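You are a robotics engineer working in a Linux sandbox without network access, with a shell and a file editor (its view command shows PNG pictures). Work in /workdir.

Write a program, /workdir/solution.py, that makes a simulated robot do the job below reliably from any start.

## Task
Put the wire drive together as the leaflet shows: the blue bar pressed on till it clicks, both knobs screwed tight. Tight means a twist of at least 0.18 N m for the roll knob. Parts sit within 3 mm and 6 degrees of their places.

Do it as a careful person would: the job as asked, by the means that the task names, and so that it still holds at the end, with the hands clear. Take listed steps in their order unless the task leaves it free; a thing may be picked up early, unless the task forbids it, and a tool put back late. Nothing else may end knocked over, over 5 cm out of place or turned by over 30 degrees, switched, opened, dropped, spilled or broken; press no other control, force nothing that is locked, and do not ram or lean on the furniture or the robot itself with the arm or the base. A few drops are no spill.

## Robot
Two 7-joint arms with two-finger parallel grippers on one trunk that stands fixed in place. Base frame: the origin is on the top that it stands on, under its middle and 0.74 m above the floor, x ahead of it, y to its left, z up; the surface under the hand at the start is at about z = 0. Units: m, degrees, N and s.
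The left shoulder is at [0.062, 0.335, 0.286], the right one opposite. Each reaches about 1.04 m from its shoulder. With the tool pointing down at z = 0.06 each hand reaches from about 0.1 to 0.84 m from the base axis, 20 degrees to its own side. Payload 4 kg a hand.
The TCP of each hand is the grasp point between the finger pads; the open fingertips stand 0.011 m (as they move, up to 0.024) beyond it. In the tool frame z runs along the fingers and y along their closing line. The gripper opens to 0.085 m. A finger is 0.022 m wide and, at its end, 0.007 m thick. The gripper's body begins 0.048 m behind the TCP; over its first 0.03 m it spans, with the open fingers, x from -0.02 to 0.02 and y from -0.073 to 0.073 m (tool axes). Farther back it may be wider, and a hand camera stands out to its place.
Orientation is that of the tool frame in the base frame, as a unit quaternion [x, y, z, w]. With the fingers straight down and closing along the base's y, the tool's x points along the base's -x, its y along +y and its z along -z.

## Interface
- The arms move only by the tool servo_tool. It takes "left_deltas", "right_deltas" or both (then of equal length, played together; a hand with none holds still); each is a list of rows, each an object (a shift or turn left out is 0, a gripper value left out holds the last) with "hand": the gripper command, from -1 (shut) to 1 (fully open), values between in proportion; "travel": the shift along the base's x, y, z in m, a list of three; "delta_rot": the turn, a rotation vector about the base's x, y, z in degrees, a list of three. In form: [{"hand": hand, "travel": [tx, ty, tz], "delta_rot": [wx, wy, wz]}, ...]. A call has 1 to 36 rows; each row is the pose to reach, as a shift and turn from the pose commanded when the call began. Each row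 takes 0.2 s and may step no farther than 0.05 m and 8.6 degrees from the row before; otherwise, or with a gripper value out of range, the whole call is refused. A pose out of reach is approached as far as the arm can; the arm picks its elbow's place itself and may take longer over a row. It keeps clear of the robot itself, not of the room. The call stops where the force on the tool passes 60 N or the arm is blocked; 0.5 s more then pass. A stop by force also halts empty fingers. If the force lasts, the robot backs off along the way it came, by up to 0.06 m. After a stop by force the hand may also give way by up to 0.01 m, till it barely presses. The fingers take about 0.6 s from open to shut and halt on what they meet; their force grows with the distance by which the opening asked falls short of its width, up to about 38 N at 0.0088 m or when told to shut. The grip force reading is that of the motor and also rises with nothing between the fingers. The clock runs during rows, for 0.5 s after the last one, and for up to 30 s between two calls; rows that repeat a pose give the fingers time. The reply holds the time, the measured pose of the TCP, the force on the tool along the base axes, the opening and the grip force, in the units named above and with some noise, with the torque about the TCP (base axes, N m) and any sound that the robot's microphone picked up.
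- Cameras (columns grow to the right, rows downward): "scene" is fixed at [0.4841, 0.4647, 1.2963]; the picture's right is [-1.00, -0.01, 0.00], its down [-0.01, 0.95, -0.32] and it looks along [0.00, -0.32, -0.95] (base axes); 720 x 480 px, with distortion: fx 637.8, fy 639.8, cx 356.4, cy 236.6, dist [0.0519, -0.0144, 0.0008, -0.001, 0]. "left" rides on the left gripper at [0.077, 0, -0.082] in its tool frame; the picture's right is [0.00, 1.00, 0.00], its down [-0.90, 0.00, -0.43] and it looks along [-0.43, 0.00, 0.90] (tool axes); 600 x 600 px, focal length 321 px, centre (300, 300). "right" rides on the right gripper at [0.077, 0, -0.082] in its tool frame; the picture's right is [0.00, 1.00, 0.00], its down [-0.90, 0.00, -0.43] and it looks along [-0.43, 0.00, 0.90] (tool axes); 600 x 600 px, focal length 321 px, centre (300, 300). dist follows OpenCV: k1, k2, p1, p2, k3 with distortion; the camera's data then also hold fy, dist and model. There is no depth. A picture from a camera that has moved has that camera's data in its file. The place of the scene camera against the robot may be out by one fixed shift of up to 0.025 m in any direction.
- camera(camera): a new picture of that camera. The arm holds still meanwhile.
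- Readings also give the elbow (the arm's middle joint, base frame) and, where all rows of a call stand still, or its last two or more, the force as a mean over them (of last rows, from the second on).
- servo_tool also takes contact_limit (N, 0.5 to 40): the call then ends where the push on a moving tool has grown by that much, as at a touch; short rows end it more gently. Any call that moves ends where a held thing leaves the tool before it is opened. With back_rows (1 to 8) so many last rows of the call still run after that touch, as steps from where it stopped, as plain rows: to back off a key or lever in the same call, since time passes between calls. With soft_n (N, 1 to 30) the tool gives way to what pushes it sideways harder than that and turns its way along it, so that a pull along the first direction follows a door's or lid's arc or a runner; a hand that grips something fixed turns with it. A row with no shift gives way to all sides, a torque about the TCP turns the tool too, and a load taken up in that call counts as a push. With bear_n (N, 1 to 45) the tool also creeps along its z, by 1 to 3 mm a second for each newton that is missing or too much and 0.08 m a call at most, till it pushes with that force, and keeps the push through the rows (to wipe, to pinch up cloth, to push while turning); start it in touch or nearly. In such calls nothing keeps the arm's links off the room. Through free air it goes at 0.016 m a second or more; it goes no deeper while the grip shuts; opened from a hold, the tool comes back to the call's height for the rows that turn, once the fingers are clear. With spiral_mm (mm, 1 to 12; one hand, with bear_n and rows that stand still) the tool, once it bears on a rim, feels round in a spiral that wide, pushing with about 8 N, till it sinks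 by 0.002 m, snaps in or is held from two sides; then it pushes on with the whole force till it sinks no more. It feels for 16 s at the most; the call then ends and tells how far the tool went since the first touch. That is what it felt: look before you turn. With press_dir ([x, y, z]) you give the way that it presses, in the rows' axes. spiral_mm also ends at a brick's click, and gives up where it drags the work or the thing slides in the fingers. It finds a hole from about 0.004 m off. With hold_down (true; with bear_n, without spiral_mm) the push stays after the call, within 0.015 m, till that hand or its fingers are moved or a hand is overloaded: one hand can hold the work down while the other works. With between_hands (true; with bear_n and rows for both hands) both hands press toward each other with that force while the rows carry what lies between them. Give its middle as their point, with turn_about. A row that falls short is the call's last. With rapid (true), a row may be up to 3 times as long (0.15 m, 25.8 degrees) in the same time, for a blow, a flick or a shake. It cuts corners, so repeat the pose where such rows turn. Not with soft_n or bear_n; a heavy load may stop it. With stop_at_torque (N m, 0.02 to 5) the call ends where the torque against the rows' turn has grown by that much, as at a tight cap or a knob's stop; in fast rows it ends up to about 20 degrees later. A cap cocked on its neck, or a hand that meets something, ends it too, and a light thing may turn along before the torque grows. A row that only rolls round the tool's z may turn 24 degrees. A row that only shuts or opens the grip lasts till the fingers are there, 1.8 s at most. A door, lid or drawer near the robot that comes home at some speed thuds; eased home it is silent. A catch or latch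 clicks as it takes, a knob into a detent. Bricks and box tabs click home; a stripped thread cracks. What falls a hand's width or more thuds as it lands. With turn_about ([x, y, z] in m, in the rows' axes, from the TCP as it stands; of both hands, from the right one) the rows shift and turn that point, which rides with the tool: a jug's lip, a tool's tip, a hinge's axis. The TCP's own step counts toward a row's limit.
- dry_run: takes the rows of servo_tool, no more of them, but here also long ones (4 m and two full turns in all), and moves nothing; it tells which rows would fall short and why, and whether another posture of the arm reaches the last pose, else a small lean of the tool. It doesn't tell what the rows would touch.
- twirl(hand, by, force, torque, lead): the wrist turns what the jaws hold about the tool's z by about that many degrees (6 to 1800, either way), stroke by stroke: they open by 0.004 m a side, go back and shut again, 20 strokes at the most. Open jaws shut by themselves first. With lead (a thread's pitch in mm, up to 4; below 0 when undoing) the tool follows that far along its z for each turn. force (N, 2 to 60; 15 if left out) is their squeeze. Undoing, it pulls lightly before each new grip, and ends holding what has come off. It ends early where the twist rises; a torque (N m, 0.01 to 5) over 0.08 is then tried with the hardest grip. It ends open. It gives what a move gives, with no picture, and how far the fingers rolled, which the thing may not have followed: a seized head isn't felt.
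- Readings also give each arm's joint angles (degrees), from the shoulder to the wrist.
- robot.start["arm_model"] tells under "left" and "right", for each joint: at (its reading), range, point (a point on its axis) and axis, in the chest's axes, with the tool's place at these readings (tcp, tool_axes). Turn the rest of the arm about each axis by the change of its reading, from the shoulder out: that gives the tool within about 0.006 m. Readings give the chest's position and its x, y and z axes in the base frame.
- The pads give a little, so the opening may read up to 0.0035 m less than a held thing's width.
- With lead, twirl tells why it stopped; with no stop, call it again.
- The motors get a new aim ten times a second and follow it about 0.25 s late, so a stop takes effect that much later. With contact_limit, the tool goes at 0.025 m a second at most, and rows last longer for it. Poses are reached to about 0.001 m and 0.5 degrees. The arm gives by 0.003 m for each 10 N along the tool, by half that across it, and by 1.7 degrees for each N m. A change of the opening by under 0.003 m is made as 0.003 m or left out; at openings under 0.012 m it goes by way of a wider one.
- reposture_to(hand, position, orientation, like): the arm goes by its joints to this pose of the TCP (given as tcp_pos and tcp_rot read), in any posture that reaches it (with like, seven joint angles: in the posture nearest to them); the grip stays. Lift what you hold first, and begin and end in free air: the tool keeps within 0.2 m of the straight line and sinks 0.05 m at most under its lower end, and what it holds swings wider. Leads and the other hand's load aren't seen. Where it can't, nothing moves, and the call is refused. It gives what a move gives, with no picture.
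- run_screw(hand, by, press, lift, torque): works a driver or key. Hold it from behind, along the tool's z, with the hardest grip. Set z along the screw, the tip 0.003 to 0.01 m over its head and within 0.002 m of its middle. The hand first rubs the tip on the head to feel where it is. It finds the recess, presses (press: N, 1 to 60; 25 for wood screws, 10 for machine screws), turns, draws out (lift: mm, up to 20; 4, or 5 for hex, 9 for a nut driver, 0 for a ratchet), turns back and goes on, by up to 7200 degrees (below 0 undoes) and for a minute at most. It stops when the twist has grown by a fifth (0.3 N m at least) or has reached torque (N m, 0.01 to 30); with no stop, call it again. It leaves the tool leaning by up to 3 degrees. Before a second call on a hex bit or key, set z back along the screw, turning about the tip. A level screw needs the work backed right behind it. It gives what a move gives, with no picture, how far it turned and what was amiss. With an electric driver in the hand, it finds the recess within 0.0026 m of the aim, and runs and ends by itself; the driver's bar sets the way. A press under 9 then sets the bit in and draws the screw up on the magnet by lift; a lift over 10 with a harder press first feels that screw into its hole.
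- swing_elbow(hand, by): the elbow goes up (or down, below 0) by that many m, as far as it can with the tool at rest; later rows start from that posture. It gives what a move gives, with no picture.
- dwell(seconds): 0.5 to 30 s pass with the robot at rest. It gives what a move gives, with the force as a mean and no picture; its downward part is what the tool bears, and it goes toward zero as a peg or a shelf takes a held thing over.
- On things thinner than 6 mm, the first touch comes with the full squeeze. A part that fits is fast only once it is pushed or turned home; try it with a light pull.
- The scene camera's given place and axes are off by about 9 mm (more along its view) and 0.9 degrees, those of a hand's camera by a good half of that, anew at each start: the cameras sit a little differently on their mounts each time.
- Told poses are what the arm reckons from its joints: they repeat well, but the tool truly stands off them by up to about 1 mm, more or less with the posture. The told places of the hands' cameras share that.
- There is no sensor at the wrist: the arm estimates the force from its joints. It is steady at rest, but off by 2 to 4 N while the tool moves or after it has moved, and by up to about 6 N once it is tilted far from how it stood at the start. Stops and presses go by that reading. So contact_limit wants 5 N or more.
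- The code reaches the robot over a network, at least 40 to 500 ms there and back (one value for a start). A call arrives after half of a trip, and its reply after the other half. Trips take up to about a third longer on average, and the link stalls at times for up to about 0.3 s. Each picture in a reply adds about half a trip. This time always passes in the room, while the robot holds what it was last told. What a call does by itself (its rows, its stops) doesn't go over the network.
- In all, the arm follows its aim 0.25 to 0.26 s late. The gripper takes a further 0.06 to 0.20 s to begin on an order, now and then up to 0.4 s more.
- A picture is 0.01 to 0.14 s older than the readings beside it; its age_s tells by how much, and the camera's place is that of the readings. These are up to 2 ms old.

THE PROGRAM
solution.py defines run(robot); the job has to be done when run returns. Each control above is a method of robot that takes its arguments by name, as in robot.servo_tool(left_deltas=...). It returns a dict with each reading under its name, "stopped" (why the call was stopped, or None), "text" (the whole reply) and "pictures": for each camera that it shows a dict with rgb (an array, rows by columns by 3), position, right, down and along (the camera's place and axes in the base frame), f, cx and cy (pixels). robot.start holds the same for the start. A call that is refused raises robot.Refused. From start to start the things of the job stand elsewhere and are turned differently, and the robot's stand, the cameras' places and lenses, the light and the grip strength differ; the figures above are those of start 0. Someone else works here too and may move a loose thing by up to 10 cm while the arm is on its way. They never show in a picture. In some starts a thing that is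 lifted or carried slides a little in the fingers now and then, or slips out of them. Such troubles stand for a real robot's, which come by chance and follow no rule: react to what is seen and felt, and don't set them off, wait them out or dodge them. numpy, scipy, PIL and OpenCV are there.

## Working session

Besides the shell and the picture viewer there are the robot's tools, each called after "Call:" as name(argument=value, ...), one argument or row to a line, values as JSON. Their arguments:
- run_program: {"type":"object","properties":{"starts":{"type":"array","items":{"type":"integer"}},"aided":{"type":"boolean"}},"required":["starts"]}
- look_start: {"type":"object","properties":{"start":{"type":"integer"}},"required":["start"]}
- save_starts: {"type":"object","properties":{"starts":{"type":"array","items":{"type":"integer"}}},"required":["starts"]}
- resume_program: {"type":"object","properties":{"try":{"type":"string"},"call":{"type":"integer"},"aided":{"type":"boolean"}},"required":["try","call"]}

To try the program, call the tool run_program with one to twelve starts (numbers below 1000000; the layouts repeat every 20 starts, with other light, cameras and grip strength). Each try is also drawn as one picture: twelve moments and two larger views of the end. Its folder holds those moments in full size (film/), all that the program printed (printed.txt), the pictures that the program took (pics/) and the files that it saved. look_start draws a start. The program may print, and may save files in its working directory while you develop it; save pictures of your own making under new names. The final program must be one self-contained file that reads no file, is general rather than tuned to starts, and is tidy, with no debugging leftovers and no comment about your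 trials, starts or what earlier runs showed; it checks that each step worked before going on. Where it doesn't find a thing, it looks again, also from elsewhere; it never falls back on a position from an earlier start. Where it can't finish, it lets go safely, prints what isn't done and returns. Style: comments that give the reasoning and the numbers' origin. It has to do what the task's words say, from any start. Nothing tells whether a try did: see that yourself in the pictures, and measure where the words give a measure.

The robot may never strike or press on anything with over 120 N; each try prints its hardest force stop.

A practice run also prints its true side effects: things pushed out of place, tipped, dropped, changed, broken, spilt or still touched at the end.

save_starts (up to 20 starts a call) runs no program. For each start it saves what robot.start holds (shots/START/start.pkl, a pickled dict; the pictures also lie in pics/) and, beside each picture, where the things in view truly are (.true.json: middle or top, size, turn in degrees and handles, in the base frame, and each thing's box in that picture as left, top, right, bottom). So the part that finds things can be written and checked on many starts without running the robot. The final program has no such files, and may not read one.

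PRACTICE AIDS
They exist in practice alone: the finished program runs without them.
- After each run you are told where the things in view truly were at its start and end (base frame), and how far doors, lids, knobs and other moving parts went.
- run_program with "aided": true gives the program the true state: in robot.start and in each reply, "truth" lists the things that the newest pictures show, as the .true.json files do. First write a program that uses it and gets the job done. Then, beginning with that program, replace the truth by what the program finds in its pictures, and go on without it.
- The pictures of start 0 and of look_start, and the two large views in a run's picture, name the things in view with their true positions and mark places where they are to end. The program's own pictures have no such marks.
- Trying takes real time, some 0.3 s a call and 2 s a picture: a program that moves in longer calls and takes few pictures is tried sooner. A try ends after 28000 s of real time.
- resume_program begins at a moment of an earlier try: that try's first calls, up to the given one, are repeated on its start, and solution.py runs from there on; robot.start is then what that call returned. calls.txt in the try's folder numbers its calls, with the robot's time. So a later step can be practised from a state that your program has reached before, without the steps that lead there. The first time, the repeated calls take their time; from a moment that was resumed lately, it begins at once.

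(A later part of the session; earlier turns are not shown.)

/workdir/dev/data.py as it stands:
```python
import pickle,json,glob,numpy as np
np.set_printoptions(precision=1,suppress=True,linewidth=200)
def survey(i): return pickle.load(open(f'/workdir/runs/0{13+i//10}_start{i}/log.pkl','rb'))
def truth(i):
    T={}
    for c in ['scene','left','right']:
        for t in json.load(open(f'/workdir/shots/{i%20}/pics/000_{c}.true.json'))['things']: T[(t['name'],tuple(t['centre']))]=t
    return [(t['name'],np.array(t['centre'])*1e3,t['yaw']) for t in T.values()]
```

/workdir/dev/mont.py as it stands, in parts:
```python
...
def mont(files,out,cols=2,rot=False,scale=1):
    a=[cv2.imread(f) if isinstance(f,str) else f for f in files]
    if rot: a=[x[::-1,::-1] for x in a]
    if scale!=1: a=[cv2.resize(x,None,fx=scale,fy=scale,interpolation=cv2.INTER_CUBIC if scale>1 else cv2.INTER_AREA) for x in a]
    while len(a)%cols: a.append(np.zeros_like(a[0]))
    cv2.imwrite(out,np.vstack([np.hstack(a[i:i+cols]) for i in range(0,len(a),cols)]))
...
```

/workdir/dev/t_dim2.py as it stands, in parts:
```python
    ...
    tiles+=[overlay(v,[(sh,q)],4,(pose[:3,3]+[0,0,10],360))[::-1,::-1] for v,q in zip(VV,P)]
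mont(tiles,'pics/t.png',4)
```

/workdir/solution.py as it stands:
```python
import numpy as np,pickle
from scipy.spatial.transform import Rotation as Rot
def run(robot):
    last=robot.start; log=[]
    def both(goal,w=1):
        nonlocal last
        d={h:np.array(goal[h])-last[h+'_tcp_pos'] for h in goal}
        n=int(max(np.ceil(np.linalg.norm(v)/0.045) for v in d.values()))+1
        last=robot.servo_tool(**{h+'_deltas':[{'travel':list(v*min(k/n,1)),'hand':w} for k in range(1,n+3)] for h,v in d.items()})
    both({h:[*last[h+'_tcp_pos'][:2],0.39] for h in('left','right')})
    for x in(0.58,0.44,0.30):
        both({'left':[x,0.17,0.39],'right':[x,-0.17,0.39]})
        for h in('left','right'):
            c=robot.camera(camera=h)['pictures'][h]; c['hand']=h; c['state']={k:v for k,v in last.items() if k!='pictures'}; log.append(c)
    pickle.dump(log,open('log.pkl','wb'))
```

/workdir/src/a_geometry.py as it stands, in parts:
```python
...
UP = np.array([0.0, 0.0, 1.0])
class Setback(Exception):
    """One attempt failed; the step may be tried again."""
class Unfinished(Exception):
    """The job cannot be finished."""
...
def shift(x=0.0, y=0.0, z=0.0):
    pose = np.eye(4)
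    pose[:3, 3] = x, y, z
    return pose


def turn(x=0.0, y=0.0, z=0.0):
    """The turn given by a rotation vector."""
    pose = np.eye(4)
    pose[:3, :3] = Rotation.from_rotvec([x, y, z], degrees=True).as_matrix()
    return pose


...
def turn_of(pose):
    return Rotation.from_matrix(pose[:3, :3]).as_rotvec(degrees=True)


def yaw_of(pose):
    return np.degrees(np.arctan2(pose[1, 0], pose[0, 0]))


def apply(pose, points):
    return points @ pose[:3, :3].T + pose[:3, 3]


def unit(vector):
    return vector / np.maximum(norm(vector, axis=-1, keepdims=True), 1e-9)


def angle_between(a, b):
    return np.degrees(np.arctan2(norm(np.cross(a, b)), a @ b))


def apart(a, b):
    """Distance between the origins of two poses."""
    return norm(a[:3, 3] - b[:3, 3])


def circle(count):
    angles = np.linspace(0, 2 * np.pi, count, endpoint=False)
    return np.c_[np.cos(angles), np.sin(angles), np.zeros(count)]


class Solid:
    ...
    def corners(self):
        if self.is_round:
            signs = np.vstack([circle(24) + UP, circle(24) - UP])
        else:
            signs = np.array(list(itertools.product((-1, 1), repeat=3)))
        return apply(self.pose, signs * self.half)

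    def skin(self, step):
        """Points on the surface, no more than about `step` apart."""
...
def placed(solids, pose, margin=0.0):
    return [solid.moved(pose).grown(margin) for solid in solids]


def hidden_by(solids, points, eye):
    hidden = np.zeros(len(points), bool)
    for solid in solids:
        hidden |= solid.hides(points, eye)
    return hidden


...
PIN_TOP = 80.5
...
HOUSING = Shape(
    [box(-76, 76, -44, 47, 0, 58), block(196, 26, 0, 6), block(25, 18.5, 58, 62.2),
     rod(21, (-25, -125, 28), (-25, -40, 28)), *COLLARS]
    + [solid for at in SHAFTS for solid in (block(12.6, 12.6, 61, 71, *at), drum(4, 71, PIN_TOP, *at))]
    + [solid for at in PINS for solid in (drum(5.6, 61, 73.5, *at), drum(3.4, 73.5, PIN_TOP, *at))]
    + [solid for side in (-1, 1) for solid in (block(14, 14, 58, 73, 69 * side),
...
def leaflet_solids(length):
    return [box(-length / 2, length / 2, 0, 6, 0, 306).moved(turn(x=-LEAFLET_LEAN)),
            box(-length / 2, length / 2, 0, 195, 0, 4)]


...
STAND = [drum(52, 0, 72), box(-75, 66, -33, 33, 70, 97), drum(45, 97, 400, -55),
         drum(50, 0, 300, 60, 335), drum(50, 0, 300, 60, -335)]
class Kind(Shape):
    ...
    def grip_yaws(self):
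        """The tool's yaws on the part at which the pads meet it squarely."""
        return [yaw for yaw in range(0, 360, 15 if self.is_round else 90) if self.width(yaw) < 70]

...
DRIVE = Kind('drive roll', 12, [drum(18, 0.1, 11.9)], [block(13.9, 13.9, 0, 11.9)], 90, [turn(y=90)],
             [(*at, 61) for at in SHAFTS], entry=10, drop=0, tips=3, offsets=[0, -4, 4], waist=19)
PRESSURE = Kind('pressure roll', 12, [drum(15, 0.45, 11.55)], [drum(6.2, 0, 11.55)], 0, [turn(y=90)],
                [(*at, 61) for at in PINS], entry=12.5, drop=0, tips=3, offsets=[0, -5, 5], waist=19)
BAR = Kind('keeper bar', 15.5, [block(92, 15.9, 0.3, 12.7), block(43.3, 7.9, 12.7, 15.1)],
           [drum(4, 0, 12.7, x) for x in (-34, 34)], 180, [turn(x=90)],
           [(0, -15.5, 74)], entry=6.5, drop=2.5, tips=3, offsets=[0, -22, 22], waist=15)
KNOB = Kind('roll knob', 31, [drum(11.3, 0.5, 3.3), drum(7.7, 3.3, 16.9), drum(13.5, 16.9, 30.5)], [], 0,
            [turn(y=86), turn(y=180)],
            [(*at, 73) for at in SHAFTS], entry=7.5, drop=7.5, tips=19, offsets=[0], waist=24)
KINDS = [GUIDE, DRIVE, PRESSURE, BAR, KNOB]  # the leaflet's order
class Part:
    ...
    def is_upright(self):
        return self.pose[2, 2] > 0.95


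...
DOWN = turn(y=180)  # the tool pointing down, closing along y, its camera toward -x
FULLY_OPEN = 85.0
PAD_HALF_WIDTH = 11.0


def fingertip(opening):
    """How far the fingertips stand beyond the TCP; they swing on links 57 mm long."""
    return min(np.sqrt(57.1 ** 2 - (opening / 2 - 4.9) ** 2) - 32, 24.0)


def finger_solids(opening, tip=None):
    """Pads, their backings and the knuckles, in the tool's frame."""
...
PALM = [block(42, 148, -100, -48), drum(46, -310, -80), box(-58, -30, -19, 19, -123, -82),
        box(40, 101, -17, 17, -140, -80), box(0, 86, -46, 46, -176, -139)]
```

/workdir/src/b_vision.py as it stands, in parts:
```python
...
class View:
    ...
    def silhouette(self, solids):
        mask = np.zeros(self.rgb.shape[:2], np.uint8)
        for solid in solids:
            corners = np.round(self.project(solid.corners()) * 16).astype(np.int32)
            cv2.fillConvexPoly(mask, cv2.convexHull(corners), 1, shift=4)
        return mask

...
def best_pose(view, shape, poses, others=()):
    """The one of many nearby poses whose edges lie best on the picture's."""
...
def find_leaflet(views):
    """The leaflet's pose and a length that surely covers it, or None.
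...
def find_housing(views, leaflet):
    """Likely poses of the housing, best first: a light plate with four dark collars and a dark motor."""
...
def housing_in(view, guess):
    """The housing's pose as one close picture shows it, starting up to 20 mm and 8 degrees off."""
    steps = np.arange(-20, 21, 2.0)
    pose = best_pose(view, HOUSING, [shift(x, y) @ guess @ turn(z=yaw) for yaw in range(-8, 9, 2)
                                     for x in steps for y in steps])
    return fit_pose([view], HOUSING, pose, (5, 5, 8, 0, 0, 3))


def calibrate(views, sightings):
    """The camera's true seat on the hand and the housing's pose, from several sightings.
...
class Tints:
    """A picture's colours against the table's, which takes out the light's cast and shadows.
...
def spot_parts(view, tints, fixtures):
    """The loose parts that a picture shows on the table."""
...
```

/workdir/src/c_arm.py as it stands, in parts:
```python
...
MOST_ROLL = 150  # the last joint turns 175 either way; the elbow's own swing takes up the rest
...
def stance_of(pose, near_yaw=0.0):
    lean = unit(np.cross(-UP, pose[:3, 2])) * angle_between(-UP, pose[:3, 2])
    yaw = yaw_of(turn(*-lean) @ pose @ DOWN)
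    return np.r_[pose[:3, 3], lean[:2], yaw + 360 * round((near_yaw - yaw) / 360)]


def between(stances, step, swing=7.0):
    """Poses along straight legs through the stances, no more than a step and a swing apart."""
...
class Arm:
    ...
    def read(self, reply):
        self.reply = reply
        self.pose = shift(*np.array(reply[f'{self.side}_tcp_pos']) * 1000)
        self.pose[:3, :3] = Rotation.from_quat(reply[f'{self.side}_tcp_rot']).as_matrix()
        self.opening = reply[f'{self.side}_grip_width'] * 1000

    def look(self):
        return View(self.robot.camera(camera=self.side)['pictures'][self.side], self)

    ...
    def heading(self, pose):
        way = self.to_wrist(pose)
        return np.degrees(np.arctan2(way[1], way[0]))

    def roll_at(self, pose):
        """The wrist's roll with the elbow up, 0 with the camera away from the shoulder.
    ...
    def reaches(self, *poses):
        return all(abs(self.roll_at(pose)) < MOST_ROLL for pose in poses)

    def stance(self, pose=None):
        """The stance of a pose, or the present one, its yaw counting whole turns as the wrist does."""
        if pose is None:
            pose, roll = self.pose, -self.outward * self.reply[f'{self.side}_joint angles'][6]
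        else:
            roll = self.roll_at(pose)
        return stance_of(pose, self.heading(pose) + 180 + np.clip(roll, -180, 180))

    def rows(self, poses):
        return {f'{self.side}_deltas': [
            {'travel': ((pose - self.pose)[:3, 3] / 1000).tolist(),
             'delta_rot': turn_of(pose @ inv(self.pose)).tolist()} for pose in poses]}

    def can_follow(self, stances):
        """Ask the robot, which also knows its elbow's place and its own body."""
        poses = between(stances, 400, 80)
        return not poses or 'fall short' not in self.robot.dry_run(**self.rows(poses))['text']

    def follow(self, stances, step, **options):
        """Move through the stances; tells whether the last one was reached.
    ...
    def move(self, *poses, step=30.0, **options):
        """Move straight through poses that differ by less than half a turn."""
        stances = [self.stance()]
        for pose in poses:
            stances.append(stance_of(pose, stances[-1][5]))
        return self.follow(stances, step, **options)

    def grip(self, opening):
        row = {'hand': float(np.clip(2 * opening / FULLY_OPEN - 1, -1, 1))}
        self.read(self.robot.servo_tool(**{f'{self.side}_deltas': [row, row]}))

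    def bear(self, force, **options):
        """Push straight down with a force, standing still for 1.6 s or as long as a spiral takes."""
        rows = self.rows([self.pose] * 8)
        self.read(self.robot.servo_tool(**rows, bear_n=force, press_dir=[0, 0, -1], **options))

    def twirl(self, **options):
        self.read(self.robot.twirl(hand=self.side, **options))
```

```bash
cd /workdir; python3 - <<'E'
s=open('src/c_arm.py').read()
s=s.replace("""return not poses or 'fall short' not in self.robot.dry_run(**self.rows(poses))['text']""","""return not poses or 'every row is in reach' in self.robot.dry_run(**self.rows(poses))['text']""")
open('src/c_arm.py','w').write(s)
E
cat > src/d_plan.py <<'E'


# ---------------------------------------------------------------------------- the table

class Bench:
    """What stands on the table, as far as it has been seen."""

    def __init__(self, leaflet, length):
        self.leaflet = leaflet
        self.board = placed(leaflet_solids(length), leaflet, 8)  # its place is good to 8 mm
        self.housing, self.fitted, self.loose = None, [], []
        self.fixed_points = None

    def place_housing(self, pose):
        self.housing = pose
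        self.fixed_points = np.vstack([solid.skin(10) for solid in self.board + STAND]
                                      + [solid.skin(4) for solid in placed(HOUSING.solids, pose)])

    def fixtures(self):
        return (self.board + STAND + placed(HOUSING.solids, self.housing, 3)
                + [solid for part in self.fitted for solid in part.solids(2)])

    def obstacles(self, but=None):
        """Points on everything that the hand must not touch."""
        return np.vstack([self.fixed_points] + [apply(part.pose, part.kind.skin)
                                                for part in self.fitted + self.loose if part is not but])

    def update(self, view):
        """Take in the loose parts that a picture shows, and return them."""
        tints = Tints(view, self.fixtures())
        seen = spot_parts(view, tints, self.fixtures())
        for old in list(self.loose):
            twin = next((new for new in seen if apart(new.pose, old.pose) < 16), None)
            if twin is None:
                body = view.silhouette(old.solids(-1)) > 0
                if body.sum() > 20 and tints.table[body].mean() > 0.7:
                    self.loose.remove(old)
            elif twin.detail > min(old.detail, 1.2):
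                self.loose.remove(old)
            else:
                seen.remove(twin)
        self.loose += seen
        return seen

    def free_spots(self):
        """Places with room for a part and the fingers.

        They lie between things that stand on the table, so they are surely on it too.
        """
        standing = [(0, 0), (60, 335), (60, -335), self.housing[:2, 3], self.leaflet[:2, 3]]
        outline = cv2.convexHull(np.float32(standing))
        obstacles = self.obstacles()
        obstacles = obstacles[obstacles[:, 2] < 100, :2]
        return [(x, y) for x in range(0, 900, 25) for y in range(-500, 500, 25)
                if cv2.pointPolygonTest(outline, (x, y), True) > 20
                and norm(obstacles - (x, y), axis=1).min() > 60]


# ---------------------------------------------------------------------------- planning

STAND_OFF = 70.0   # the last look at a part is taken from so far back
PICK_GAP = 10.0    # the fingers come down so much wider than the part
RELEASE_GAP = 5.0  # and let go of it on the housing by so much
LOOSE_HEIGHT = 31.0  # the tallest part; one may stand anywhere, unseen

# The tool's pose on a part, the part's width there, and whether it can go straight to its seat.
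Grasp = namedtuple('Grasp', 'tool width direct')
# A part in the fingers, with its pose in the tool's frame and the support for that pose.
Load = namedtuple('Load', 'kind pose width support')


def clearance(tool, opening, obstacles, load=None, floor=0.0):
    """The least distance from the hand and its load to the obstacles and the floor.

    The palm is known less well than the fingers, so it counts as 8 mm larger.
    """
    solids = finger_solids(opening, fingertip(opening - PICK_GAP)) + placed(PALM, np.eye(4), 8)
    solids += placed(load.kind.solids, load.pose) if load else []
    local = apply(inv(tool), obstacles)
    local = local[(np.abs(local + 130 * UP) < (130, 105, 200)).all(1)]
    lowest = min(apply(tool, solid.corners())[:, 2].min() for solid in solids)
    return min([lowest - floor] + [solid.distance(local).min() for solid in solids if len(local)])


def lean_of(tool):
    return angle_between(tool[:3, 2], -UP)


class Planner:
    """Chooses grasps, viewpoints and routes for one arm."""

    def __init__(self, arm, bench):
        self.arm, self.bench = arm, bench

    def effort(self, tool):
        """Lower for an upright tool with its wrist in mid-range, and near its present yaw."""
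        swing = abs(self.arm.stance(tool)[5] - self.arm.stance()[5])
        return 3 * lean_of(tool) + max(abs(self.arm.roll_at(tool)) - 90, 0) + 0.3 * swing

    def holds(self, kind, seat):
        """Ways of holding a part in which the hand can seat it, each with a cost."""
        obstacles, found = self.bench.obstacles(), []
        for yaw, offset in itertools.product(kind.grip_yaws(), kind.offsets):
            width = kind.width(yaw)
            hold = turn(z=yaw) @ shift(offset, 0, kind.tips + fingertip(width)) @ DOWN
            tool = seat @ hold
            if self.arm.reaches(tool, shift(z=80) @ tool):
                room = clearance(tool, width + RELEASE_GAP, obstacles)
                if room > 1.2:
                    cost = 60 * max(2.8 - room, 0) + 2 * abs(offset)
                    found.append((cost + max(abs(self.arm.roll_at(tool)) - 90, 0), hold, width))
        return found

    def best(self, options, part):
        """The cheapest of (cost, grasp) options that has room; tight ones come last."""
        obstacles = self.bench.obstacles(but=part)
        options = [(cost + self.effort(grasp.tool), grasp) for cost, grasp in options
                   if self.arm.reaches(grasp.tool, grasp.tool @ shift(z=-STAND_OFF))]
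        rooms, tight = {}, []
        for _, grasp in sorted(options, key=lambda option: option[0]):
            key = grasp.tool.round(2).tobytes()
            if key not in rooms:
                # The fingertips come near the table on purpose, so it counts as lower.
                rooms[key] = min(clearance(grasp.tool @ shift(z=-back), grasp.width + PICK_GAP,
                                           obstacles, floor=-2) for back in (0, STAND_OFF))
                if rooms[key] > 4:
                    yield grasp
                elif rooms[key] > 1:
                    tight.append(grasp)
        yield from tight

    def direct_grasps(self, part, holds):
        turns = [turn(z=yaw) for yaw in range(0, 360, part.kind.period or 15)]
        return self.best([(cost, Grasp(part.pose @ same @ hold, width, True))
                          for cost, hold, width in holds for same in turns if part.is_upright()], part)

    def free_grasps(self, part):
        """Grasps with level pads and any lean of the tool, for moving or righting a part."""
        kind, options = part.kind, []
        for yaw, pitch in itertools.product(kind.grip_yaws(), (0, -15, 15, -30, 30, -45, 45, -55, 55)):
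            closing = (part.pose @ turn(z=yaw))[:3, 1]
            if abs(closing[2]) > 0.05:
                continue
            axes = turn(z=np.degrees(np.arctan2(-closing[0], closing[1]))) @ turn(y=pitch) @ DOWN
            for offset in kind.offsets if kind is BAR else [0]:
                # The pads' square ends are centred on this point; their corners stay off the table.
                point = apply(part.pose, np.array([offset, 0, kind.waist]))
                point[2] = max(point[2], 3 + PAD_HALF_WIDTH * (abs(axes[2, 0]) + abs(axes[2, 2])))
                tool = shift(*point) @ axes @ shift(z=PAD_HALF_WIDTH - fingertip(kind.width(yaw)))
                # Righting a part shares the quarter turn between taking it and setting it down.
                after = lean_of(inv(part.pose) @ tool)
                options.append((4 * min(after, 180 - after) + abs(offset), Grasp(tool, kind.width(yaw), False)))
        return self.best(options, part)

    def resting_place(self, load, holds):
        """The tool's pose that sets the load down on a free spot, upright if it can.

        With `holds`, the part must then lie so that it can be taken straight to its seat.
        """
        obstacles = self.bench.obstacles()
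        spots = sorted(self.bench.free_spots(),
                       key=lambda spot: abs(norm(spot - self.arm.shoulder[:2]) - 520)
                       + 0.3 * norm(spot - self.arm.pose[:2, 3]))
        kind = load.kind
        flips = [turn(), turn(x=180)] if kind in (DRIVE, PRESSURE) else [turn()]
        for rest, flip, yaw in itertools.product(kind.rests[:3], flips, kind.grip_yaws()):
            lying = rest @ flip @ turn(z=yaw)
            tool = lying @ inv(load.pose)
            if lean_of(tool) > 60 or abs(tool[2, 1]) > 0.1 or lying[2, 2] < -0.5 and len(flips) == 1:
                continue
            for spot in spots[:40]:
                places = [shift(*spot) @ turn(z=yaw) for yaw in range(0, 360, 20)]
                places = [place for place in places
                          if self.arm.reaches(place @ tool, place @ tool @ shift(z=-STAND_OFF))]
                for place in sorted(places, key=lambda place: self.effort(place @ tool)):
                    part = Part(kind, place @ rest @ turn(z=yaw))
                    if clearance(place @ tool, load.width + PICK_GAP, obstacles, floor=-2) > 3 and (
                            not holds or not part.is_upright() or next(self.direct_grasps(part, holds), None)):
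                        return place @ tool
            return None
        return None

    def grasp(self, part, holds):
        """The best way to take a part: for its seat, or else for a better place on the table."""
        for grasp in self.direct_grasps(part, holds):
            return grasp
        for grasp in itertools.islice(self.free_grasps(part), 12):
            load = Load(part.kind, inv(grasp.tool) @ part.pose, grasp.width, 0)
            if self.resting_place(load, holds) is not None:
                return grasp
        return None

    def vantages(self, point, distance, leans=(0, 20, 40)):
        """Poses from which the open hand points at a point and its camera sees it, best first."""
        outward = unit(np.cross(point - self.arm.shoulder, UP))
        tools = [shift(*point) @ turn(*lean * outward) @ turn(z=yaw) @ DOWN @ shift(z=-distance)
                 for lean in leans for yaw in range(0, 360, 30)]
        obstacles = self.bench.obstacles()
        return [tool for tool in sorted(filter(self.arm.reaches, tools), key=self.effort)
                if clearance(tool, FULLY_OPEN, obstacles, floor=LOOSE_HEIGHT) > 15
                and not hidden_by(self.bench.board + STAND, point[None], apply(tool, CAMERA))[0]]

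    def routes(self, goal, opening, load):
        """Clear ways to the goal, the lowest first: up, across, and down.

        Where the camera would swing into the leaflet, the way bends out in front of it, or the
        turning is done before or after.
        """
        start, end = self.arm.stance(), self.arm.stance(goal)
        obstacles = self.bench.obstacles()
        most_roll = max(MOST_ROLL, abs(self.arm.roll_at(self.arm.pose))) + 12
        rooms = {}

        def is_clear(stances, room, floor):
            for pose in between(stances, 25, 12):
                key = (pose.round(1).tobytes(), floor)
                if key not in rooms:
                    rooms[key] = clearance(pose, opening, obstacles, load, floor)
                if rooms[key] < room or not abs(self.arm.roll_at(pose)) <= most_roll:
                    return False
            return True

        if norm(end[:2] - start[:2]) < 15 and is_clear([start, end], 5, 0):
            yield [start, end]
        lowest = min(start[2], end[2])
        for height in np.arange(lowest, max(lowest, 300) + 1, 15):
            first, last = (np.r_[at[:2], max(at[2], height), at[3:]] for at in (start, end))
            if not (is_clear([(first + last) / 2 + 1, (first + last) / 2], -np.inf, 0) or True):
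                continue
            if not is_clear([last + 1e-3, last], 10, LOOSE_HEIGHT) or not is_clear([last, end], 2, 0):
                continue
            for bend, shares in itertools.product((0, 80, 160), ((0.5, 0.5), (0, 1), (1, 1), (0, 0))):
                middle = (first + last)[:5] / 2 - bend * np.r_[self.bench.leaflet[:3, 1], 0, 0]
                across = [first, *(np.r_[middle, start[5] + share * (end - start)[5]] for share in shares), last]
                if is_clear(across, 10, LOOSE_HEIGHT):
                    yield [start, *across, end]
E
cat > src/e_job.py <<'E'


# ---------------------------------------------------------------------------- the job

class Job:
    def __init__(self, robot):
        self.arms = [Arm(robot, side) for side in ('left', 'right')]
        self.arm = self.bench = self.planner = None
        self.load = None
        self.steps = [(kind, seat) for kind in KINDS for seat in kind.seats]

    def do(self):
        self.measure_housing(self.survey())
        while self.steps:
            kind, seat = self.steps[0]
            self.install(kind, self.bench.housing @ seat)
            self.steps.pop(0)

    # -- getting to know the table

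    def survey(self):
        """Find the leaflet, choose the working hand, and return guesses of the housing's pose."""
        views = []
        for arm in self.arms:
            # At this height the open fingers pass 100 mm over the leaflet.
            arm.move(shift(*arm.pose[:2, 3], 390) @ DOWN, step=45)
            arm.grip(FULLY_OPEN)
        for stops in ([(580, 170), (440, 170), (300, 170)], [(360, 240), (500, 130), (230, 130)]):
            for arm in self.arms:
                for x, y in stops:
                    arm.move(shift(x, y * arm.outward, 390) @ DOWN, step=45)
                    views.append(arm.look())
            leaflet = find_leaflet(views)
            if leaflet:
                break
        else:
            raise Unfinished('the leaflet was not found, so the arm cannot keep clear of it')
        self.bench = Bench(*leaflet)
        self.arm, spare = sorted(self.arms, key=lambda arm: apply(inv(leaflet[0]), arm.shoulder)[1])
        self.planner = Planner(self.arm, self.bench)
        # The spare hand swings out round its shoulder, which leaves its wrist's roll as it is.
        swing = turn(z=20 * spare.outward - spare.heading(spare.pose))
        spare.move(shift(*spare.shoulder) @ swing @ shift(*-spare.shoulder) @ spare.pose, step=45)
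        self.overviews = [view for view in views if view.arm is self.arm]
        return find_housing(views, self.bench.board)

    def measure_housing(self, guesses):
        """Look at the housing from all sides, which also calibrates the camera."""
        for guess in guesses:
            self.bench.place_housing(guess)
            views, sightings = [], []
            for distance, count in ((220, 1), (90, 4), (220, 1)):
                tools = self.planner.vantages(apply(self.bench.housing, 60 * UP), distance, (0,))
                for _ in range(count):
                    # Errors of the camera's seat show best between views from opposite sides.
                    tools.sort(key=lambda tool: -round(min(
                        [90] + [angle_between(tool[:3, 0], view.tool[:3, 0]) for view in views
                                if apart(tool, view.tool) < 20]) / 30))
                    if not tools or not self.travel(tools.pop(0)):
                        continue
                    view = self.arm.look()
                    sighting, borne_out = housing_in(view, self.bench.housing)
                    if borne_out > 0.55:
                        views.append(view)
                        sightings.append(sighting)
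            if len(views) < 3:
                continue
            mount, housing, supports = calibrate(views, sightings)
            if np.median(supports) > 0.7:
                self.arm.mount = mount
                self.bench.place_housing(housing)
                for view in self.overviews + views:
                    self.bench.update(view)
                return
        raise Unfinished('the housing was not found')

    # -- moving about

    def travel(self, goal):
        """Go to a pose by a clear route; tells whether there was one."""
        routes = self.planner.routes(goal, self.arm.opening, self.load)
        for route in itertools.islice(routes, 6):
            if self.arm.can_follow(route):
                if not self.arm.follow(route, 30 if self.load else 45):
                    raise Setback('the arm was stopped on its way')
                return True
        return False

    def go(self, goal):
        if not self.travel(goal):
            raise Setback('there is no clear way')

    def back_off(self, distance):
        self.arm.move(self.arm.pose @ shift(z=-distance), step=15)

    def look_at(self, point, distance):
        """The loose parts in a new picture of a place, or None if it cannot be looked at."""
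        for tool in self.planner.vantages(point, distance)[:3]:
            if self.travel(tool):
                return self.bench.update(self.arm.look())
        return None

    # -- taking a part

    def find(self, kind):
        """The loose part of that kind nearest to the housing; searches the table if none is known."""
        places = [np.array([x, y, 0.0]) for x in range(100, 1000, 200) for y in range(-400, 500, 200)]
        while True:
            known = [part for part in self.bench.loose if part.kind is kind]
            if known:
                return min(known, key=lambda part: apart(part.pose, self.bench.housing))
            if not places:
                raise Unfinished(f'no {kind.name} was found')
            places.sort(key=lambda place: norm(place - self.arm.pose[:3, 3])
                        + norm(place - self.bench.housing[:3, 3]))
            self.look_at(places.pop(0), 200)

    def confirm(self, part, seen):
        """The part as a close picture has just shown it, moved or not."""
        if part in self.bench.loose:
            self.bench.loose.remove(part)
        same = [new for new in seen or [] if new.kind is part.kind]
        if not same:
            raise Setback(f'the {part.kind.name} is not where it was')
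        return min(same, key=lambda new: apart(new.pose, part.pose))

    def approach(self, part, holds):
        """Bring the open hand over a part, and plan the grasp anew on what it sees from there."""
        grasp = self.planner.grasp(part, holds)
        if grasp is None:
            part = self.confirm(part, self.look_at(part.pose[:3, 3], 120))
            grasp = self.planner.grasp(part, holds)
        for _ in range(4):
            if grasp is None:
                break
            self.arm.grip(grasp.width + PICK_GAP)
            self.go(grasp.tool @ shift(z=-STAND_OFF))
            part = self.confirm(part, self.bench.update(self.arm.look()))
            opening, grasp = grasp.width, self.planner.grasp(part, holds)
            if grasp and grasp.width == opening:
                left = inv(self.arm.pose) @ grasp.tool
                if norm(left[:2, 3]) < 12 and norm(turn_of(left)) < 20:
                    return part, grasp
        raise Setback(f'no way to take the {part.kind.name} was found')

    def take(self, part, grasp):
        kind = part.kind
        if not self.arm.move(grasp.tool @ shift(z=-40), grasp.tool, step=5, contact_limit=10):
            raise Setback(f'the fingers met something over the {kind.name}')
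        self.arm.grip(0)
        if not self.holds(grasp.width):
            self.arm.grip(grasp.width + PICK_GAP)
            raise Setback(f'the fingers missed the {kind.name}')
        # The pads centre the part and may turn it; it still stands on the table.
        view = self.arm.look()
        centred = view.tool @ shift(y=-(inv(view.tool) @ part.pose)[1, 3]) @ inv(view.tool) @ part.pose
        pose, borne_out = fit_pose([view], kind, centred, (2, 2, 0.5, 0, 0, 4))
        self.load = Load(kind, inv(view.tool) @ pose, self.arm.opening, borne_out)
        self.bench.loose.remove(part)
        self.arm.move(shift(z=15) @ self.arm.pose, step=8)

    def holds(self, width):
        """The pads give, so the opening may read up to 3.5 mm less than the part is wide."""
        return -4 < self.arm.opening - width < 2

    def measure_load(self):
        """Check that the part is still in the fingers, and find how far it has slid there."""
        kind = self.load.kind
        if not self.holds(self.load.width):
            raise Setback(f'the {kind.name} slipped out')
        view, others = self.arm.look(), [solid for part in self.bench.fitted for solid in part.solids()]
        expected = view.tool @ self.load.pose
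        pose, borne_out = fit_pose([view], kind, expected, (1, 0.5, 0.3, 0.5, 1, 1), others, view.tool)
        if borne_out < 0.85 * self.load.support:
            # Between flat pads a part can only slide along them and turn about their closing line.
            pivot = view.tool @ shift(*self.load.pose[:3, 3])
            slid = best_pose(view, kind, [pivot @ shift(x, 0, z) @ turn(y=pitch) @ inv(pivot) @ expected
                                          for pitch in range(-16, 17, 4) for x in range(-6, 7)
                                          for z in range(-8, 9)], others)
            pose, borne_out = max((pose, borne_out + 0.05),
                                  fit_pose([view], kind, slid, (2, 0.5, 2, 0.5, 4, 1), others, view.tool),
                                  key=lambda fit: fit[1])
        if borne_out < 0.5 * self.load.support:
            raise Setback(f'the {kind.name} sits awry in the fingers')
        self.load = self.load._replace(pose=inv(view.tool) @ pose)

    def let_go(self, gap):
        self.arm.grip(self.load.width + gap)
        self.load = None

    def set_down(self, holds):
        """Put the load on a free spot of the table."""
        tool = self.planner.resting_place(self.load, holds)
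        if tool is None:
            raise Setback(f'there is no place for the {self.load.kind.name}')
        self.go(shift(z=45) @ tool)
        if not self.holds(self.load.width):
            raise Setback(f'the {self.load.kind.name} slipped out')
        self.arm.move(shift(z=12) @ tool, shift(z=-1) @ tool, step=3, contact_limit=6)
        self.let_go(PICK_GAP)
        self.back_off(STAND_OFF)
        self.bench.update(self.arm.look())

    # -- putting a part in its place

    def home(self, seat):
        """The tool's pose that has the load on its seat, by the least turn from the present one."""
        kind = self.load.kind
        twist = yaw_of(inv(seat) @ self.arm.pose @ self.load.pose)
        twist = kind.period * round(twist / kind.period) if kind.period else twist
        return seat @ turn(z=twist) @ inv(self.load.pose)

    def carry(self, seat, holds):
        """Bring the load over its seat, in the yaw for which its grasp was chosen."""
        kind = self.load.kind
        homes = [seat @ turn(z=yaw) @ inv(self.load.pose) for yaw in range(0, 360, kind.period or 1)]
        misfits = [(cost + 20 * norm((seat @ hold - home)[:3, 3]) + 200 * norm((seat @ hold - home)[:3, 0]), index)
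                   for index, home in enumerate(homes) for cost, hold, _ in holds]
        self.go(shift(z=self.hover(kind, seat)) @ homes[min(misfits)[1]])

    @staticmethod
    def hover(kind, seat):
        """How high over its seat a part is clear of the pins, even if it has slid down by 8 mm."""
        return PIN_TOP + 10 - (seat[2, 3] - kind.height / 2)

    def insert(self, seat):
        """Lower the load into its place; if it catches, feel for the way in."""
        kind = self.load.kind
        for attempt in range(3):
            self.measure_load()
            home = self.home(seat)
            if lean_of(home) > 12 or clearance(home, self.load.width + RELEASE_GAP, self.bench.obstacles()) < 0.3:
                raise Setback(f'the {kind.name} has slid too far in the fingers')
            self.arm.move(shift(z=self.hover(kind, seat)) @ home, shift(z=kind.entry + 3) @ home,
                          step=3, contact_limit=8)
            self.arm.move(shift(z=kind.drop) @ home, step=2, contact_limit=8)
            left = self.arm.pose[2, 3] - home[2, 3] - kind.drop
            if left > 2 and attempt:
                self.arm.bear(8, spiral_mm=3)
                left = self.arm.pose[2, 3] - home[2, 3] - kind.drop
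            if left < 2:
                return
            self.arm.move(shift(z=self.hover(kind, seat)) @ home, step=8)
        raise Setback(f'the {kind.name} does not go into its place')

    def height_over(self, kind, seat):
        """How far over its seat a picture shows the part; None if it is not there or sits awry."""
        view = self.arm.look()
        others = [solid for part in self.bench.fitted for solid in part.solids()]
        others += placed(HOUSING.solids[:3], self.bench.housing)
        pose = best_pose(view, kind, [shift(z=z) @ seat for z in np.arange(-1, kind.entry + 3, 0.5)], others)
        pose, borne_out = fit_pose([view], kind, pose, (0.3, 0.3, 2, 1, 1, 2), others)
        off = inv(seat) @ pose
        if borne_out < 0.5 or norm(off[:2, 3]) > 2 or angle_between(off[:3, 2], UP) > 5:
            return None
        return off[2, 3]

    def inspect(self, kind, seat):
        """Look at a seat with the open hand 50 mm over it."""
        if self.arm.opening < 35:
            self.arm.grip(45)
        point = apply(seat, kind.height / 2 * UP)
        here = shift(*point) @ turn(z=yaw_of(self.arm.pose @ DOWN)) @ DOWN @ shift(z=-60)
        if not any(self.travel(tool) for tool in [here] + self.planner.vantages(point, 60, (0,))[:3]):
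            raise Setback(f'the place of the {kind.name} cannot be looked at')
        return self.height_over(kind, seat)

    def press(self, seat):
        """Press the bar's middle with the shut fingertips till it clicks."""
        self.arm.grip(0)
        top = seat[:3, 3] + (BAR.height / 2 + fingertip(0)) * UP
        tool = shift(*top) @ turn(z=yaw_of(self.arm.pose @ DOWN)) @ DOWN
        self.go(shift(z=BAR.entry + 12) @ tool)
        self.arm.move(shift(z=-1) @ tool, step=2, contact_limit=6)
        clicked = False
        for force in (30, 38, 45):
            self.arm.bear(force)
            clicked = bool(self.arm.reply.get('heard'))
            if clicked:
                break
        self.arm.move(shift(z=40) @ tool, step=15)
        return clicked

    def screw(self, seat):
        """Run the knob down its stud, then tighten it with the hardest grip."""
        for _ in range(8):
            self.arm.twirl(by=720, force=15, torque=0.25, lead=1.25)
            if self.arm.reply['stopped']:
                break

    def install(self, kind, seat):
        for _ in range(12):
            try:
                holds = self.planner.holds(kind, seat)
                part, grasp = self.approach(self.find(kind), holds)
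                self.take(part, grasp)
                if not grasp.direct:
                    self.set_down(holds)
                    continue
                self.carry(seat, holds)
                self.insert(seat)
                if kind is KNOB:
                    self.screw(seat)
                self.let_go(RELEASE_GAP)
                self.back_off(40)
                if kind is BAR:
                    self.press(seat)
                height = self.inspect(kind, seat)
                if height is not None:
                    self.bench.fitted.append(Part(kind, seat))
                    return
            except Setback:
                self.recover()
        raise Unfinished(f'the {kind.name} could not be fitted')

    def recover(self):
        if self.load and not self.holds(self.load.width):
            self.load = None
        self.back_off(40)
        if self.load:
            self.set_down(None)
        else:
            self.bench.update(self.arm.look())


def run(robot):
    job = Job(robot)
    try:
        job.do()
    except (Unfinished, Setback) as reason:
        print('Not done:', reason)
E
python3 - <<'E'
s=open('/workdir/src/d_plan.py').read()
s=s.replace("""            if not (is_clear([(first + last) / 2 + 1, (first + last) / 2], -np.inf, 0) or True):
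                continue
""","")
open('/workdir/src/d_plan.py','w').write(s)
s=open('/workdir/src/a_geometry.py').read()
s=s.replace("PAD_HALF_WIDTH = 11.0\n","PAD_HALF_WIDTH = 11.0\nCAMERA = np.array([77.0, 0.0, -82.0])\n")
open('/workdir/src/a_geometry.py','w').write(s)
E
cat > dev/tail.py <<'E'


# ============================================================================ DEV ONLY
import pickle, functools, time, traceback, zlib
np.set_printoptions(precision=1, suppress=True, linewidth=220)
TRACE, TAPE, DEPTH = [], [], [0]
DEV = dict(DEVFLAGS)


def show(x):
    if isinstance(x, np.ndarray) and x.shape == (4, 4):
        if x[2, 2] < -0.3:
            return f'T{stance_of(x)}'
        return f'P{np.r_[x[:3, 3], turn_of(x)]}'
    if isinstance(x, Part): return f'<{x.kind.name} {show(x.pose)} d{x.detail:.1f}>'
    if isinstance(x, Kind): return x.name
    if isinstance(x, Grasp): return f'G({show(x.tool)} w{x.width:.0f} {"direct" if x.direct else "stage"})'
    if isinstance(x, Load): return f'L({x.pose[:3, 3].round(2).tolist()} {turn_of(x.pose @ DOWN)} w{x.width:.1f} s{x.support:.2f})'
    if isinstance(x, (list, tuple)):
        return '[' + ', '.join(show(y) for y in x) + ']' if len(x) < 10 else f'[{len(x)}]'
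    if isinstance(x, float): return f'{x:.2f}'
    if isinstance(x, (View, Arm, Bench, Job)): return ''
    return str(x)


def note(*a):
    TRACE.append(f'{len(TAPE):3d} ' + '  ' * DEPTH[0] + ' '.join(map(str, a)))


def traced(owner, name, after=None, quiet=False):
    f = getattr(owner, name) if owner else globals()[name]
    @functools.wraps(f)
    def g(*a, **k):
        if not quiet: note(name, *[show(x) for x in a if not (isinstance(x, list) and x and isinstance(x[0], tuple))], k or '')
        DEPTH[0] += 1; t0 = time.process_time()
        try:
            r = f(*a, **k)
        except Exception as e:
            if not getattr(e, 'noted', 0): note('!!', type(e).__name__, e); e.noted = 1
            raise
        finally:
            DEPTH[0] -= 1
        dt = time.process_time() - t0
        extra = after(a[0]) if after else ''
        if r is not None or extra: note(' ' + (name if quiet else '') + '->', show(r), extra, f'({dt:.0f}s cpu)' if dt > 3 else '')
        return r
    setattr(owner, name, g) if owner else globals().__setitem__(name, g)


def arm_state(a):
    r = a.reply
    return f"t{r['time_s']:.0f} {show(a.pose)} q7 {r[a.side + '_joint angles'][6]:.0f} w{a.opening:.1f} F{r[a.side + '_wrist_force']} Tz{r[a.side + '_torque'][2]} " + ' '.join(
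        l[:110] for l in r['text'].split('\n') if not l.startswith(('left_', 'right_', 'chest', 'time_s')))


for n in 'install survey measure_housing find approach look_at set_down carry insert press screw inspect recover'.split():
    if hasattr(Job, n): traced(Job, n)
for n in 'take measure_load'.split(): traced(Job, n, lambda j: show(j.load))
for n in 'height_over'.split(): traced(Job, n, lambda j: '.', quiet=True)
for n in 'follow bear twirl'.split(): traced(Arm, n, arm_state, quiet=True)
traced(Arm, 'grip', lambda a: f'{a.opening:.1f}', quiet=True)
traced(Planner, 'grasp', lambda p: '.', quiet=True); traced(Planner, 'resting_place', lambda p: '.', quiet=True)
traced(Bench, 'update', quiet=True)
for n in 'find_leaflet find_housing housing_in calibrate'.split(): traced(None, n, quiet=True)
_fit = fit_pose
def fit_pose(*a, **k):
    r = _fit(*a, **k)
    import sys
    if sys._getframe(1).f_code.co_name in ('take', 'measure_load', 'height_over'):
        d = inv(a[2]) @ r[0]
        note('fit', show(r[0]), 'moved', (r[0] - a[2])[:3, 3].round(2).tolist(), turn_of(d), f's{r[1]:.2f}')
    return r


class Recorder:
    def __init__(s, robot): s.robot, s.start, s.Refused = robot, robot.start, robot.Refused
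    def __getattr__(s, name):
        def call(**k):
            r = getattr(s.robot, name)(**k)
            TAPE.append((name, k, r))
            if name == 'dry_run' and 'every row' not in r['text']: note('dry', r['text'][:200])
            if name == 'camera': note('pic')
            return r
        return call


if DEV.get('noscrew'):
    Job.screw = lambda s, *a: s.arm.twirl(by=120, force=15, torque=0.25, lead=1.25)
_run = run
def run(robot):
    t0 = time.time()
    try:
        _run(Recorder(robot))
    except Exception:
        note(traceback.format_exc()); print(traceback.format_exc()[-600:])
    finally:
        if not getattr(robot, 'is_replay', 0):
            open('trace.txt', 'w').write('\n'.join(TRACE) + '\n')
            pickle.dump((robot.start, TAPE), open('tape.pkl', 'wb'))
        print(f'{len(TAPE)} calls, {time.time() - t0:.0f} s;', [l.split('!! ')[1] for l in TRACE if '!! ' in l])
E
cat > build.sh <<'E'
#!/bin/bash
# build.sh final | build.sh [flag=value,...]
cd /workdir
if [ "$1" = final ]; then cat src/[a-z]_*.py > solution.py
else (cat src/[a-z]_*.py; sed "s/DEVFLAGS/$1/" dev/tail.py) > solution.py; fi
python3 -c "import ast;ast.parse(open('solution.py').read())" && wc -l solution.py
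E
chmod +x build.sh; ./build.sh noscrew=1
cat > dev/t_plan.py <<'E'
exec(open('/workdir/dev/lib.py').read())
S=pickle.load(open('/tmp/survey.pkl','rb')); K={k.name:k for k in KINDS}
class R: pass
for i in map(int,sys.argv[1:]) if len(sys.argv)>1 else range(20):
    r=R(); r.start=pickle.load(open(f'/workdir/shots/{i}/start.pkl','rb'))
    lp,ll,H=S[i]; b=Bench(lp@shift(10),ll); b.place_housing(H)
    arm=sorted([Arm(r,'left'),Arm(r,'right')],key=lambda a:apply(inv(lp),a.shoulder)[1])[0]; P=Planner(arm,b)
    b.loose=[Part(K[n],shift(*c[:2],K[n].height/2)@turn(z=y)) for n,c,y in truth(i) if n in K]
    out=[]; t0=time.time()
    nv=[len(P.vantages(apply(H,60*UP),d,(0,))) for d in (90,220)]
    for kind in KINDS:
        for seat in kind.seats:
            ps=[p for p in b.loose if p.kind is kind]
            if not ps: out.append('?'); continue
            part=min(ps,key=lambda p:apart(p.pose,H)); holds=P.holds(kind,H@seat); g=P.grasp(part,holds)
            out.append(f'{len(holds)}'+('D' if g and g.direct else f'S{lean_of(g.tool):.0f}' if g else f'NONE {kind.name}{part.pose[:2,3]} r{norm(part.pose[:2,3]-arm.shoulder[:2]):.0f} y{yaw_of(part.pose):.0f}'))
            b.loose.remove(part); b.fitted.append(Part(kind,H@seat))
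    print(i,arm.side,nv,out,len(b.free_spots()),f'{time.time()-t0:.0f}s',flush=True)
E
python3 dev/t_plan.py
```

```text
1510 solution.py
0 left [10, 10] ['4S15', '2D', '2S15', '2D', '2D', '4D', '20S15', '20D'] 205 2s
1 left [10, 10] ['4S30', '2S15', '2D', '2D', '2D', '4D', '20D', '20S15'] 205 2s
2 left [10, 10] ['4D', '2D', '2D', '2D', '2D', '4D', '20D', '20D'] 151 2s
3 left [10, 10] ['4D', '2D', '2S15', '2D', '2D', '4D', '20NONE roll knob[ 540. -109.] r654 y33', '20D'] 195 4s
4 right [10, 10] ['3D', '1D', '1D', '1S15', '1D', '4D', '20D', '20D'] 76 3s
5 right [10, 10] ['3D', '1D', '1D', '1NONE pressure roll[185. -99.] r267 y-76', '1S30', '4S30', '20D', '20S15'] 79 4s
6 left [10, 10] ['4S15', '2D', '2D', '2D', '2D', '4D', '20D', '20D'] 171 2s
7 left [10, 10] ['4D', '2D', '2D', '2D', '2D', '4D', '20S15', '20D'] 194 2s
8 left [10, 10] ['4S15', '2D', '2D', '2S15', '2S15', '4D', '20D', '20D'] 171 2s
9 left [10, 10] ['4D', '2D', '2D', '2D', '2D', '4D', '20D', '20S45'] 163 2s
10 left [10, 10] ['3D', '2D', '2S15', '2D', '2D', '3D', '20S15', '20S15'] 206 2s
11 left [10, 10] ['4D', '2S15', '2D', '2NONE pressure roll[560. -86.] r654 y-92', '2S30', '4D', '20D', '20S15'] 182 4s
12 left [10, 10] ['4D', '2S15', '2D', '2D', '2S15', '4S15', '20D', '20NONE roll knob[ 738. -216.] r874 y150'] 166 2s
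13 left [10, 10] ['4NONE wire guide[744.  19.] r753 y43', '2D', '2D', '2D', '2D', '4D', '20D', '20D'] 217 2s
14 left [10, 10] ['4S15', '2D', '2D', '2D', '2D', '4D', '20D', '20D'] 215 2s
15 left [10, 10] ['4S15', '2D', '2S15', '2S15', '2D', '4D', '20NONE roll knob[539. -99.] r646 y-76', '20S30'] 189 4s
16 left [10, 10] ['4D', '2D', '2D', '2D', '2S30', '4D', '20S15', '20D'] 168 2s
17 left [10, 10] ['4NONE wire guide[606. -86.] r689 y125', '2D', '2D', '2D', '2D', '4D', '20S15', '20D'] 199 2s
18 left [10, 10] ['4S15', '2D', '2S15', '2S15', '2D', '4D', '20D', '20S15'] 171 2s
19 left [10, 10] ['4D', '2D', '2S15', '2D', '2D', '4D', '20D', '20D'] 182 2s
```

```bash
cd /workdir; cat > dev/t_plan2.py <<'E'
exec(open('/workdir/dev/lib.py').read())
S=pickle.load(open('/tmp/survey.pkl','rb')); K={k.name:k for k in KINDS}
class R: pass
tiles=[]
for i,xy in ((3,(540,-109)),(5,(185,-99)),(11,(560,-86)),(12,(738,-216)),(13,(744,19)),(15,(539,-99)),(17,(606,-86)),(0,(643,-129))):
    r=R(); r.start=pickle.load(open(f'/workdir/shots/{i}/start.pkl','rb'))
    lp,ll,H=S[i]; b=Bench(lp@shift(10),ll); b.place_housing(H)
    arm=sorted([Arm(r,'left'),Arm(r,'right')],key=lambda a:apply(inv(lp),a.shoulder)[1])[0]; P=Planner(arm,b)
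    b.loose=[Part(K[n],shift(*c[:2],K[n].height/2)@turn(z=y)) for n,c,y in truth(i) if n in K]
    part=min(b.loose,key=lambda p:norm(p.pose[:2,3]-xy))
    ob=b.obstacles(but=part); res=[]
    P.best=lambda options,part: options
    for c,g in P.free_grasps(part):
        if arm.reaches(g.tool,g.tool@shift(z=-70)): res.append((round(clearance(g.tool,g.width+10,ob,floor=-2),1),round(clearance(g.tool@shift(z=-70),g.width+10,ob,floor=-2),1),round(lean_of(g.tool)),round(stance_of(g.tool)[5])))
    print(i,part.kind.name,len(res),sorted(res)[::-1][:5])
    im=np.full((400,400,3),255,np.uint8); c=part.pose[:2,3]
    f=lambda p:(int(200-(p[1]-c[1])),int(200-(p[0]-c[0])))
    for p in ob[np.argsort(ob[:,2])]: cv2.circle(im,f(p),1,(int(min(p[2],255)),80,255-int(min(p[2],255))),-1)
    for p in apply(part.pose,part.kind.skin): cv2.circle(im,f(p),1,(0,180,0),-1)
    cv2.line(im,f(c),f(arm.shoulder),(0,0,0),1); cv2.putText(im,str(i),(5,20),0,0.7,(0,0,0),2); tiles.append(im)
mont(tiles,'pics/t.png',4)
E
python3 dev/t_plan2.py
```

```text
3 roll knob 111 [(np.float64(0.9), np.float64(38.2), 0, 3), (np.float64(0.9), np.float64(38.2), 0, -177), (np.float64(-1.3), np.float64(29.7), 15, 3), (np.float64(-1.3), np.float64(29.7), 15, -177), (np.float64(-2.4), np.float64(37.0), 0, 168)]
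5 pressure roll 54 [(np.float64(-2.6), np.float64(21.9), 15, -136), (np.float64(-2.9), np.float64(21.0), 15, -121), (np.float64(-5.5), np.float64(17.9), 15, -106), (np.float64(-6.2), np.float64(18.4), 15, -151), (np.float64(-8.9), np.float64(16.9), 15, -166)]
11 pressure roll 112 [(np.float64(0.1), np.float64(30.6), 0, 58), (np.float64(0.1), np.float64(30.6), 0, -122), (np.float64(-0.2), np.float64(31.5), 0, 118), (np.float64(-1.1), np.float64(20.8), 15, 73), (np.float64(-1.4), np.float64(20.8), 15, -107)]
12 roll knob 19 [(np.float64(-6.1), np.float64(25.4), 45, 105), (np.float64(-6.1), np.float64(25.4), 45, -75), (np.float64(-6.2), np.float64(28.3), 55, 105), (np.float64(-12.0), np.float64(18.4), 55, 120), (np.float64(-14.2), np.float64(16.0), 45, 120)]
13 wire guide 12 [(np.float64(-4.6), np.float64(48.4), 15, 133), (np.float64(-4.7), np.float64(26.9), 30, -137), (np.float64(-6.8), np.float64(34.3), 30, 133), (np.float64(-6.8), np.float64(34.3), 30, -47), (np.float64(-9.5), np.float64(26.9), 30, 43)]
15 roll knob 113 [(np.float64(1.3), np.float64(30.7), 15, 179), (np.float64(1.3), np.float64(30.7), 15, -1), (np.float64(0.4), np.float64(39.5), 0, 179), (np.float64(0.4), np.float64(39.5), 0, -1), (np.float64(0.3), np.float64(38.3), 0, 14)]
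17 wire guide 16 [(np.float64(-2.2), np.float64(27.2), 0, 125), (np.float64(-4.9), np.float64(27.8), 15, 35), (np.float64(-4.9), np.float64(27.8), 15, -145), (np.float64(-7.0), np.float64(24.5), 0, 35), (np.float64(-7.0), np.float64(24.5), 0, -145)]
0 wire guide 3 [(np.float64(7.5), np.float64(66.9), 15, 142), (np.float64(6.0), np.float64(42.7), 30, 142), (np.float64(-25.9), np.float64(-24.5), 55, -38)]
```

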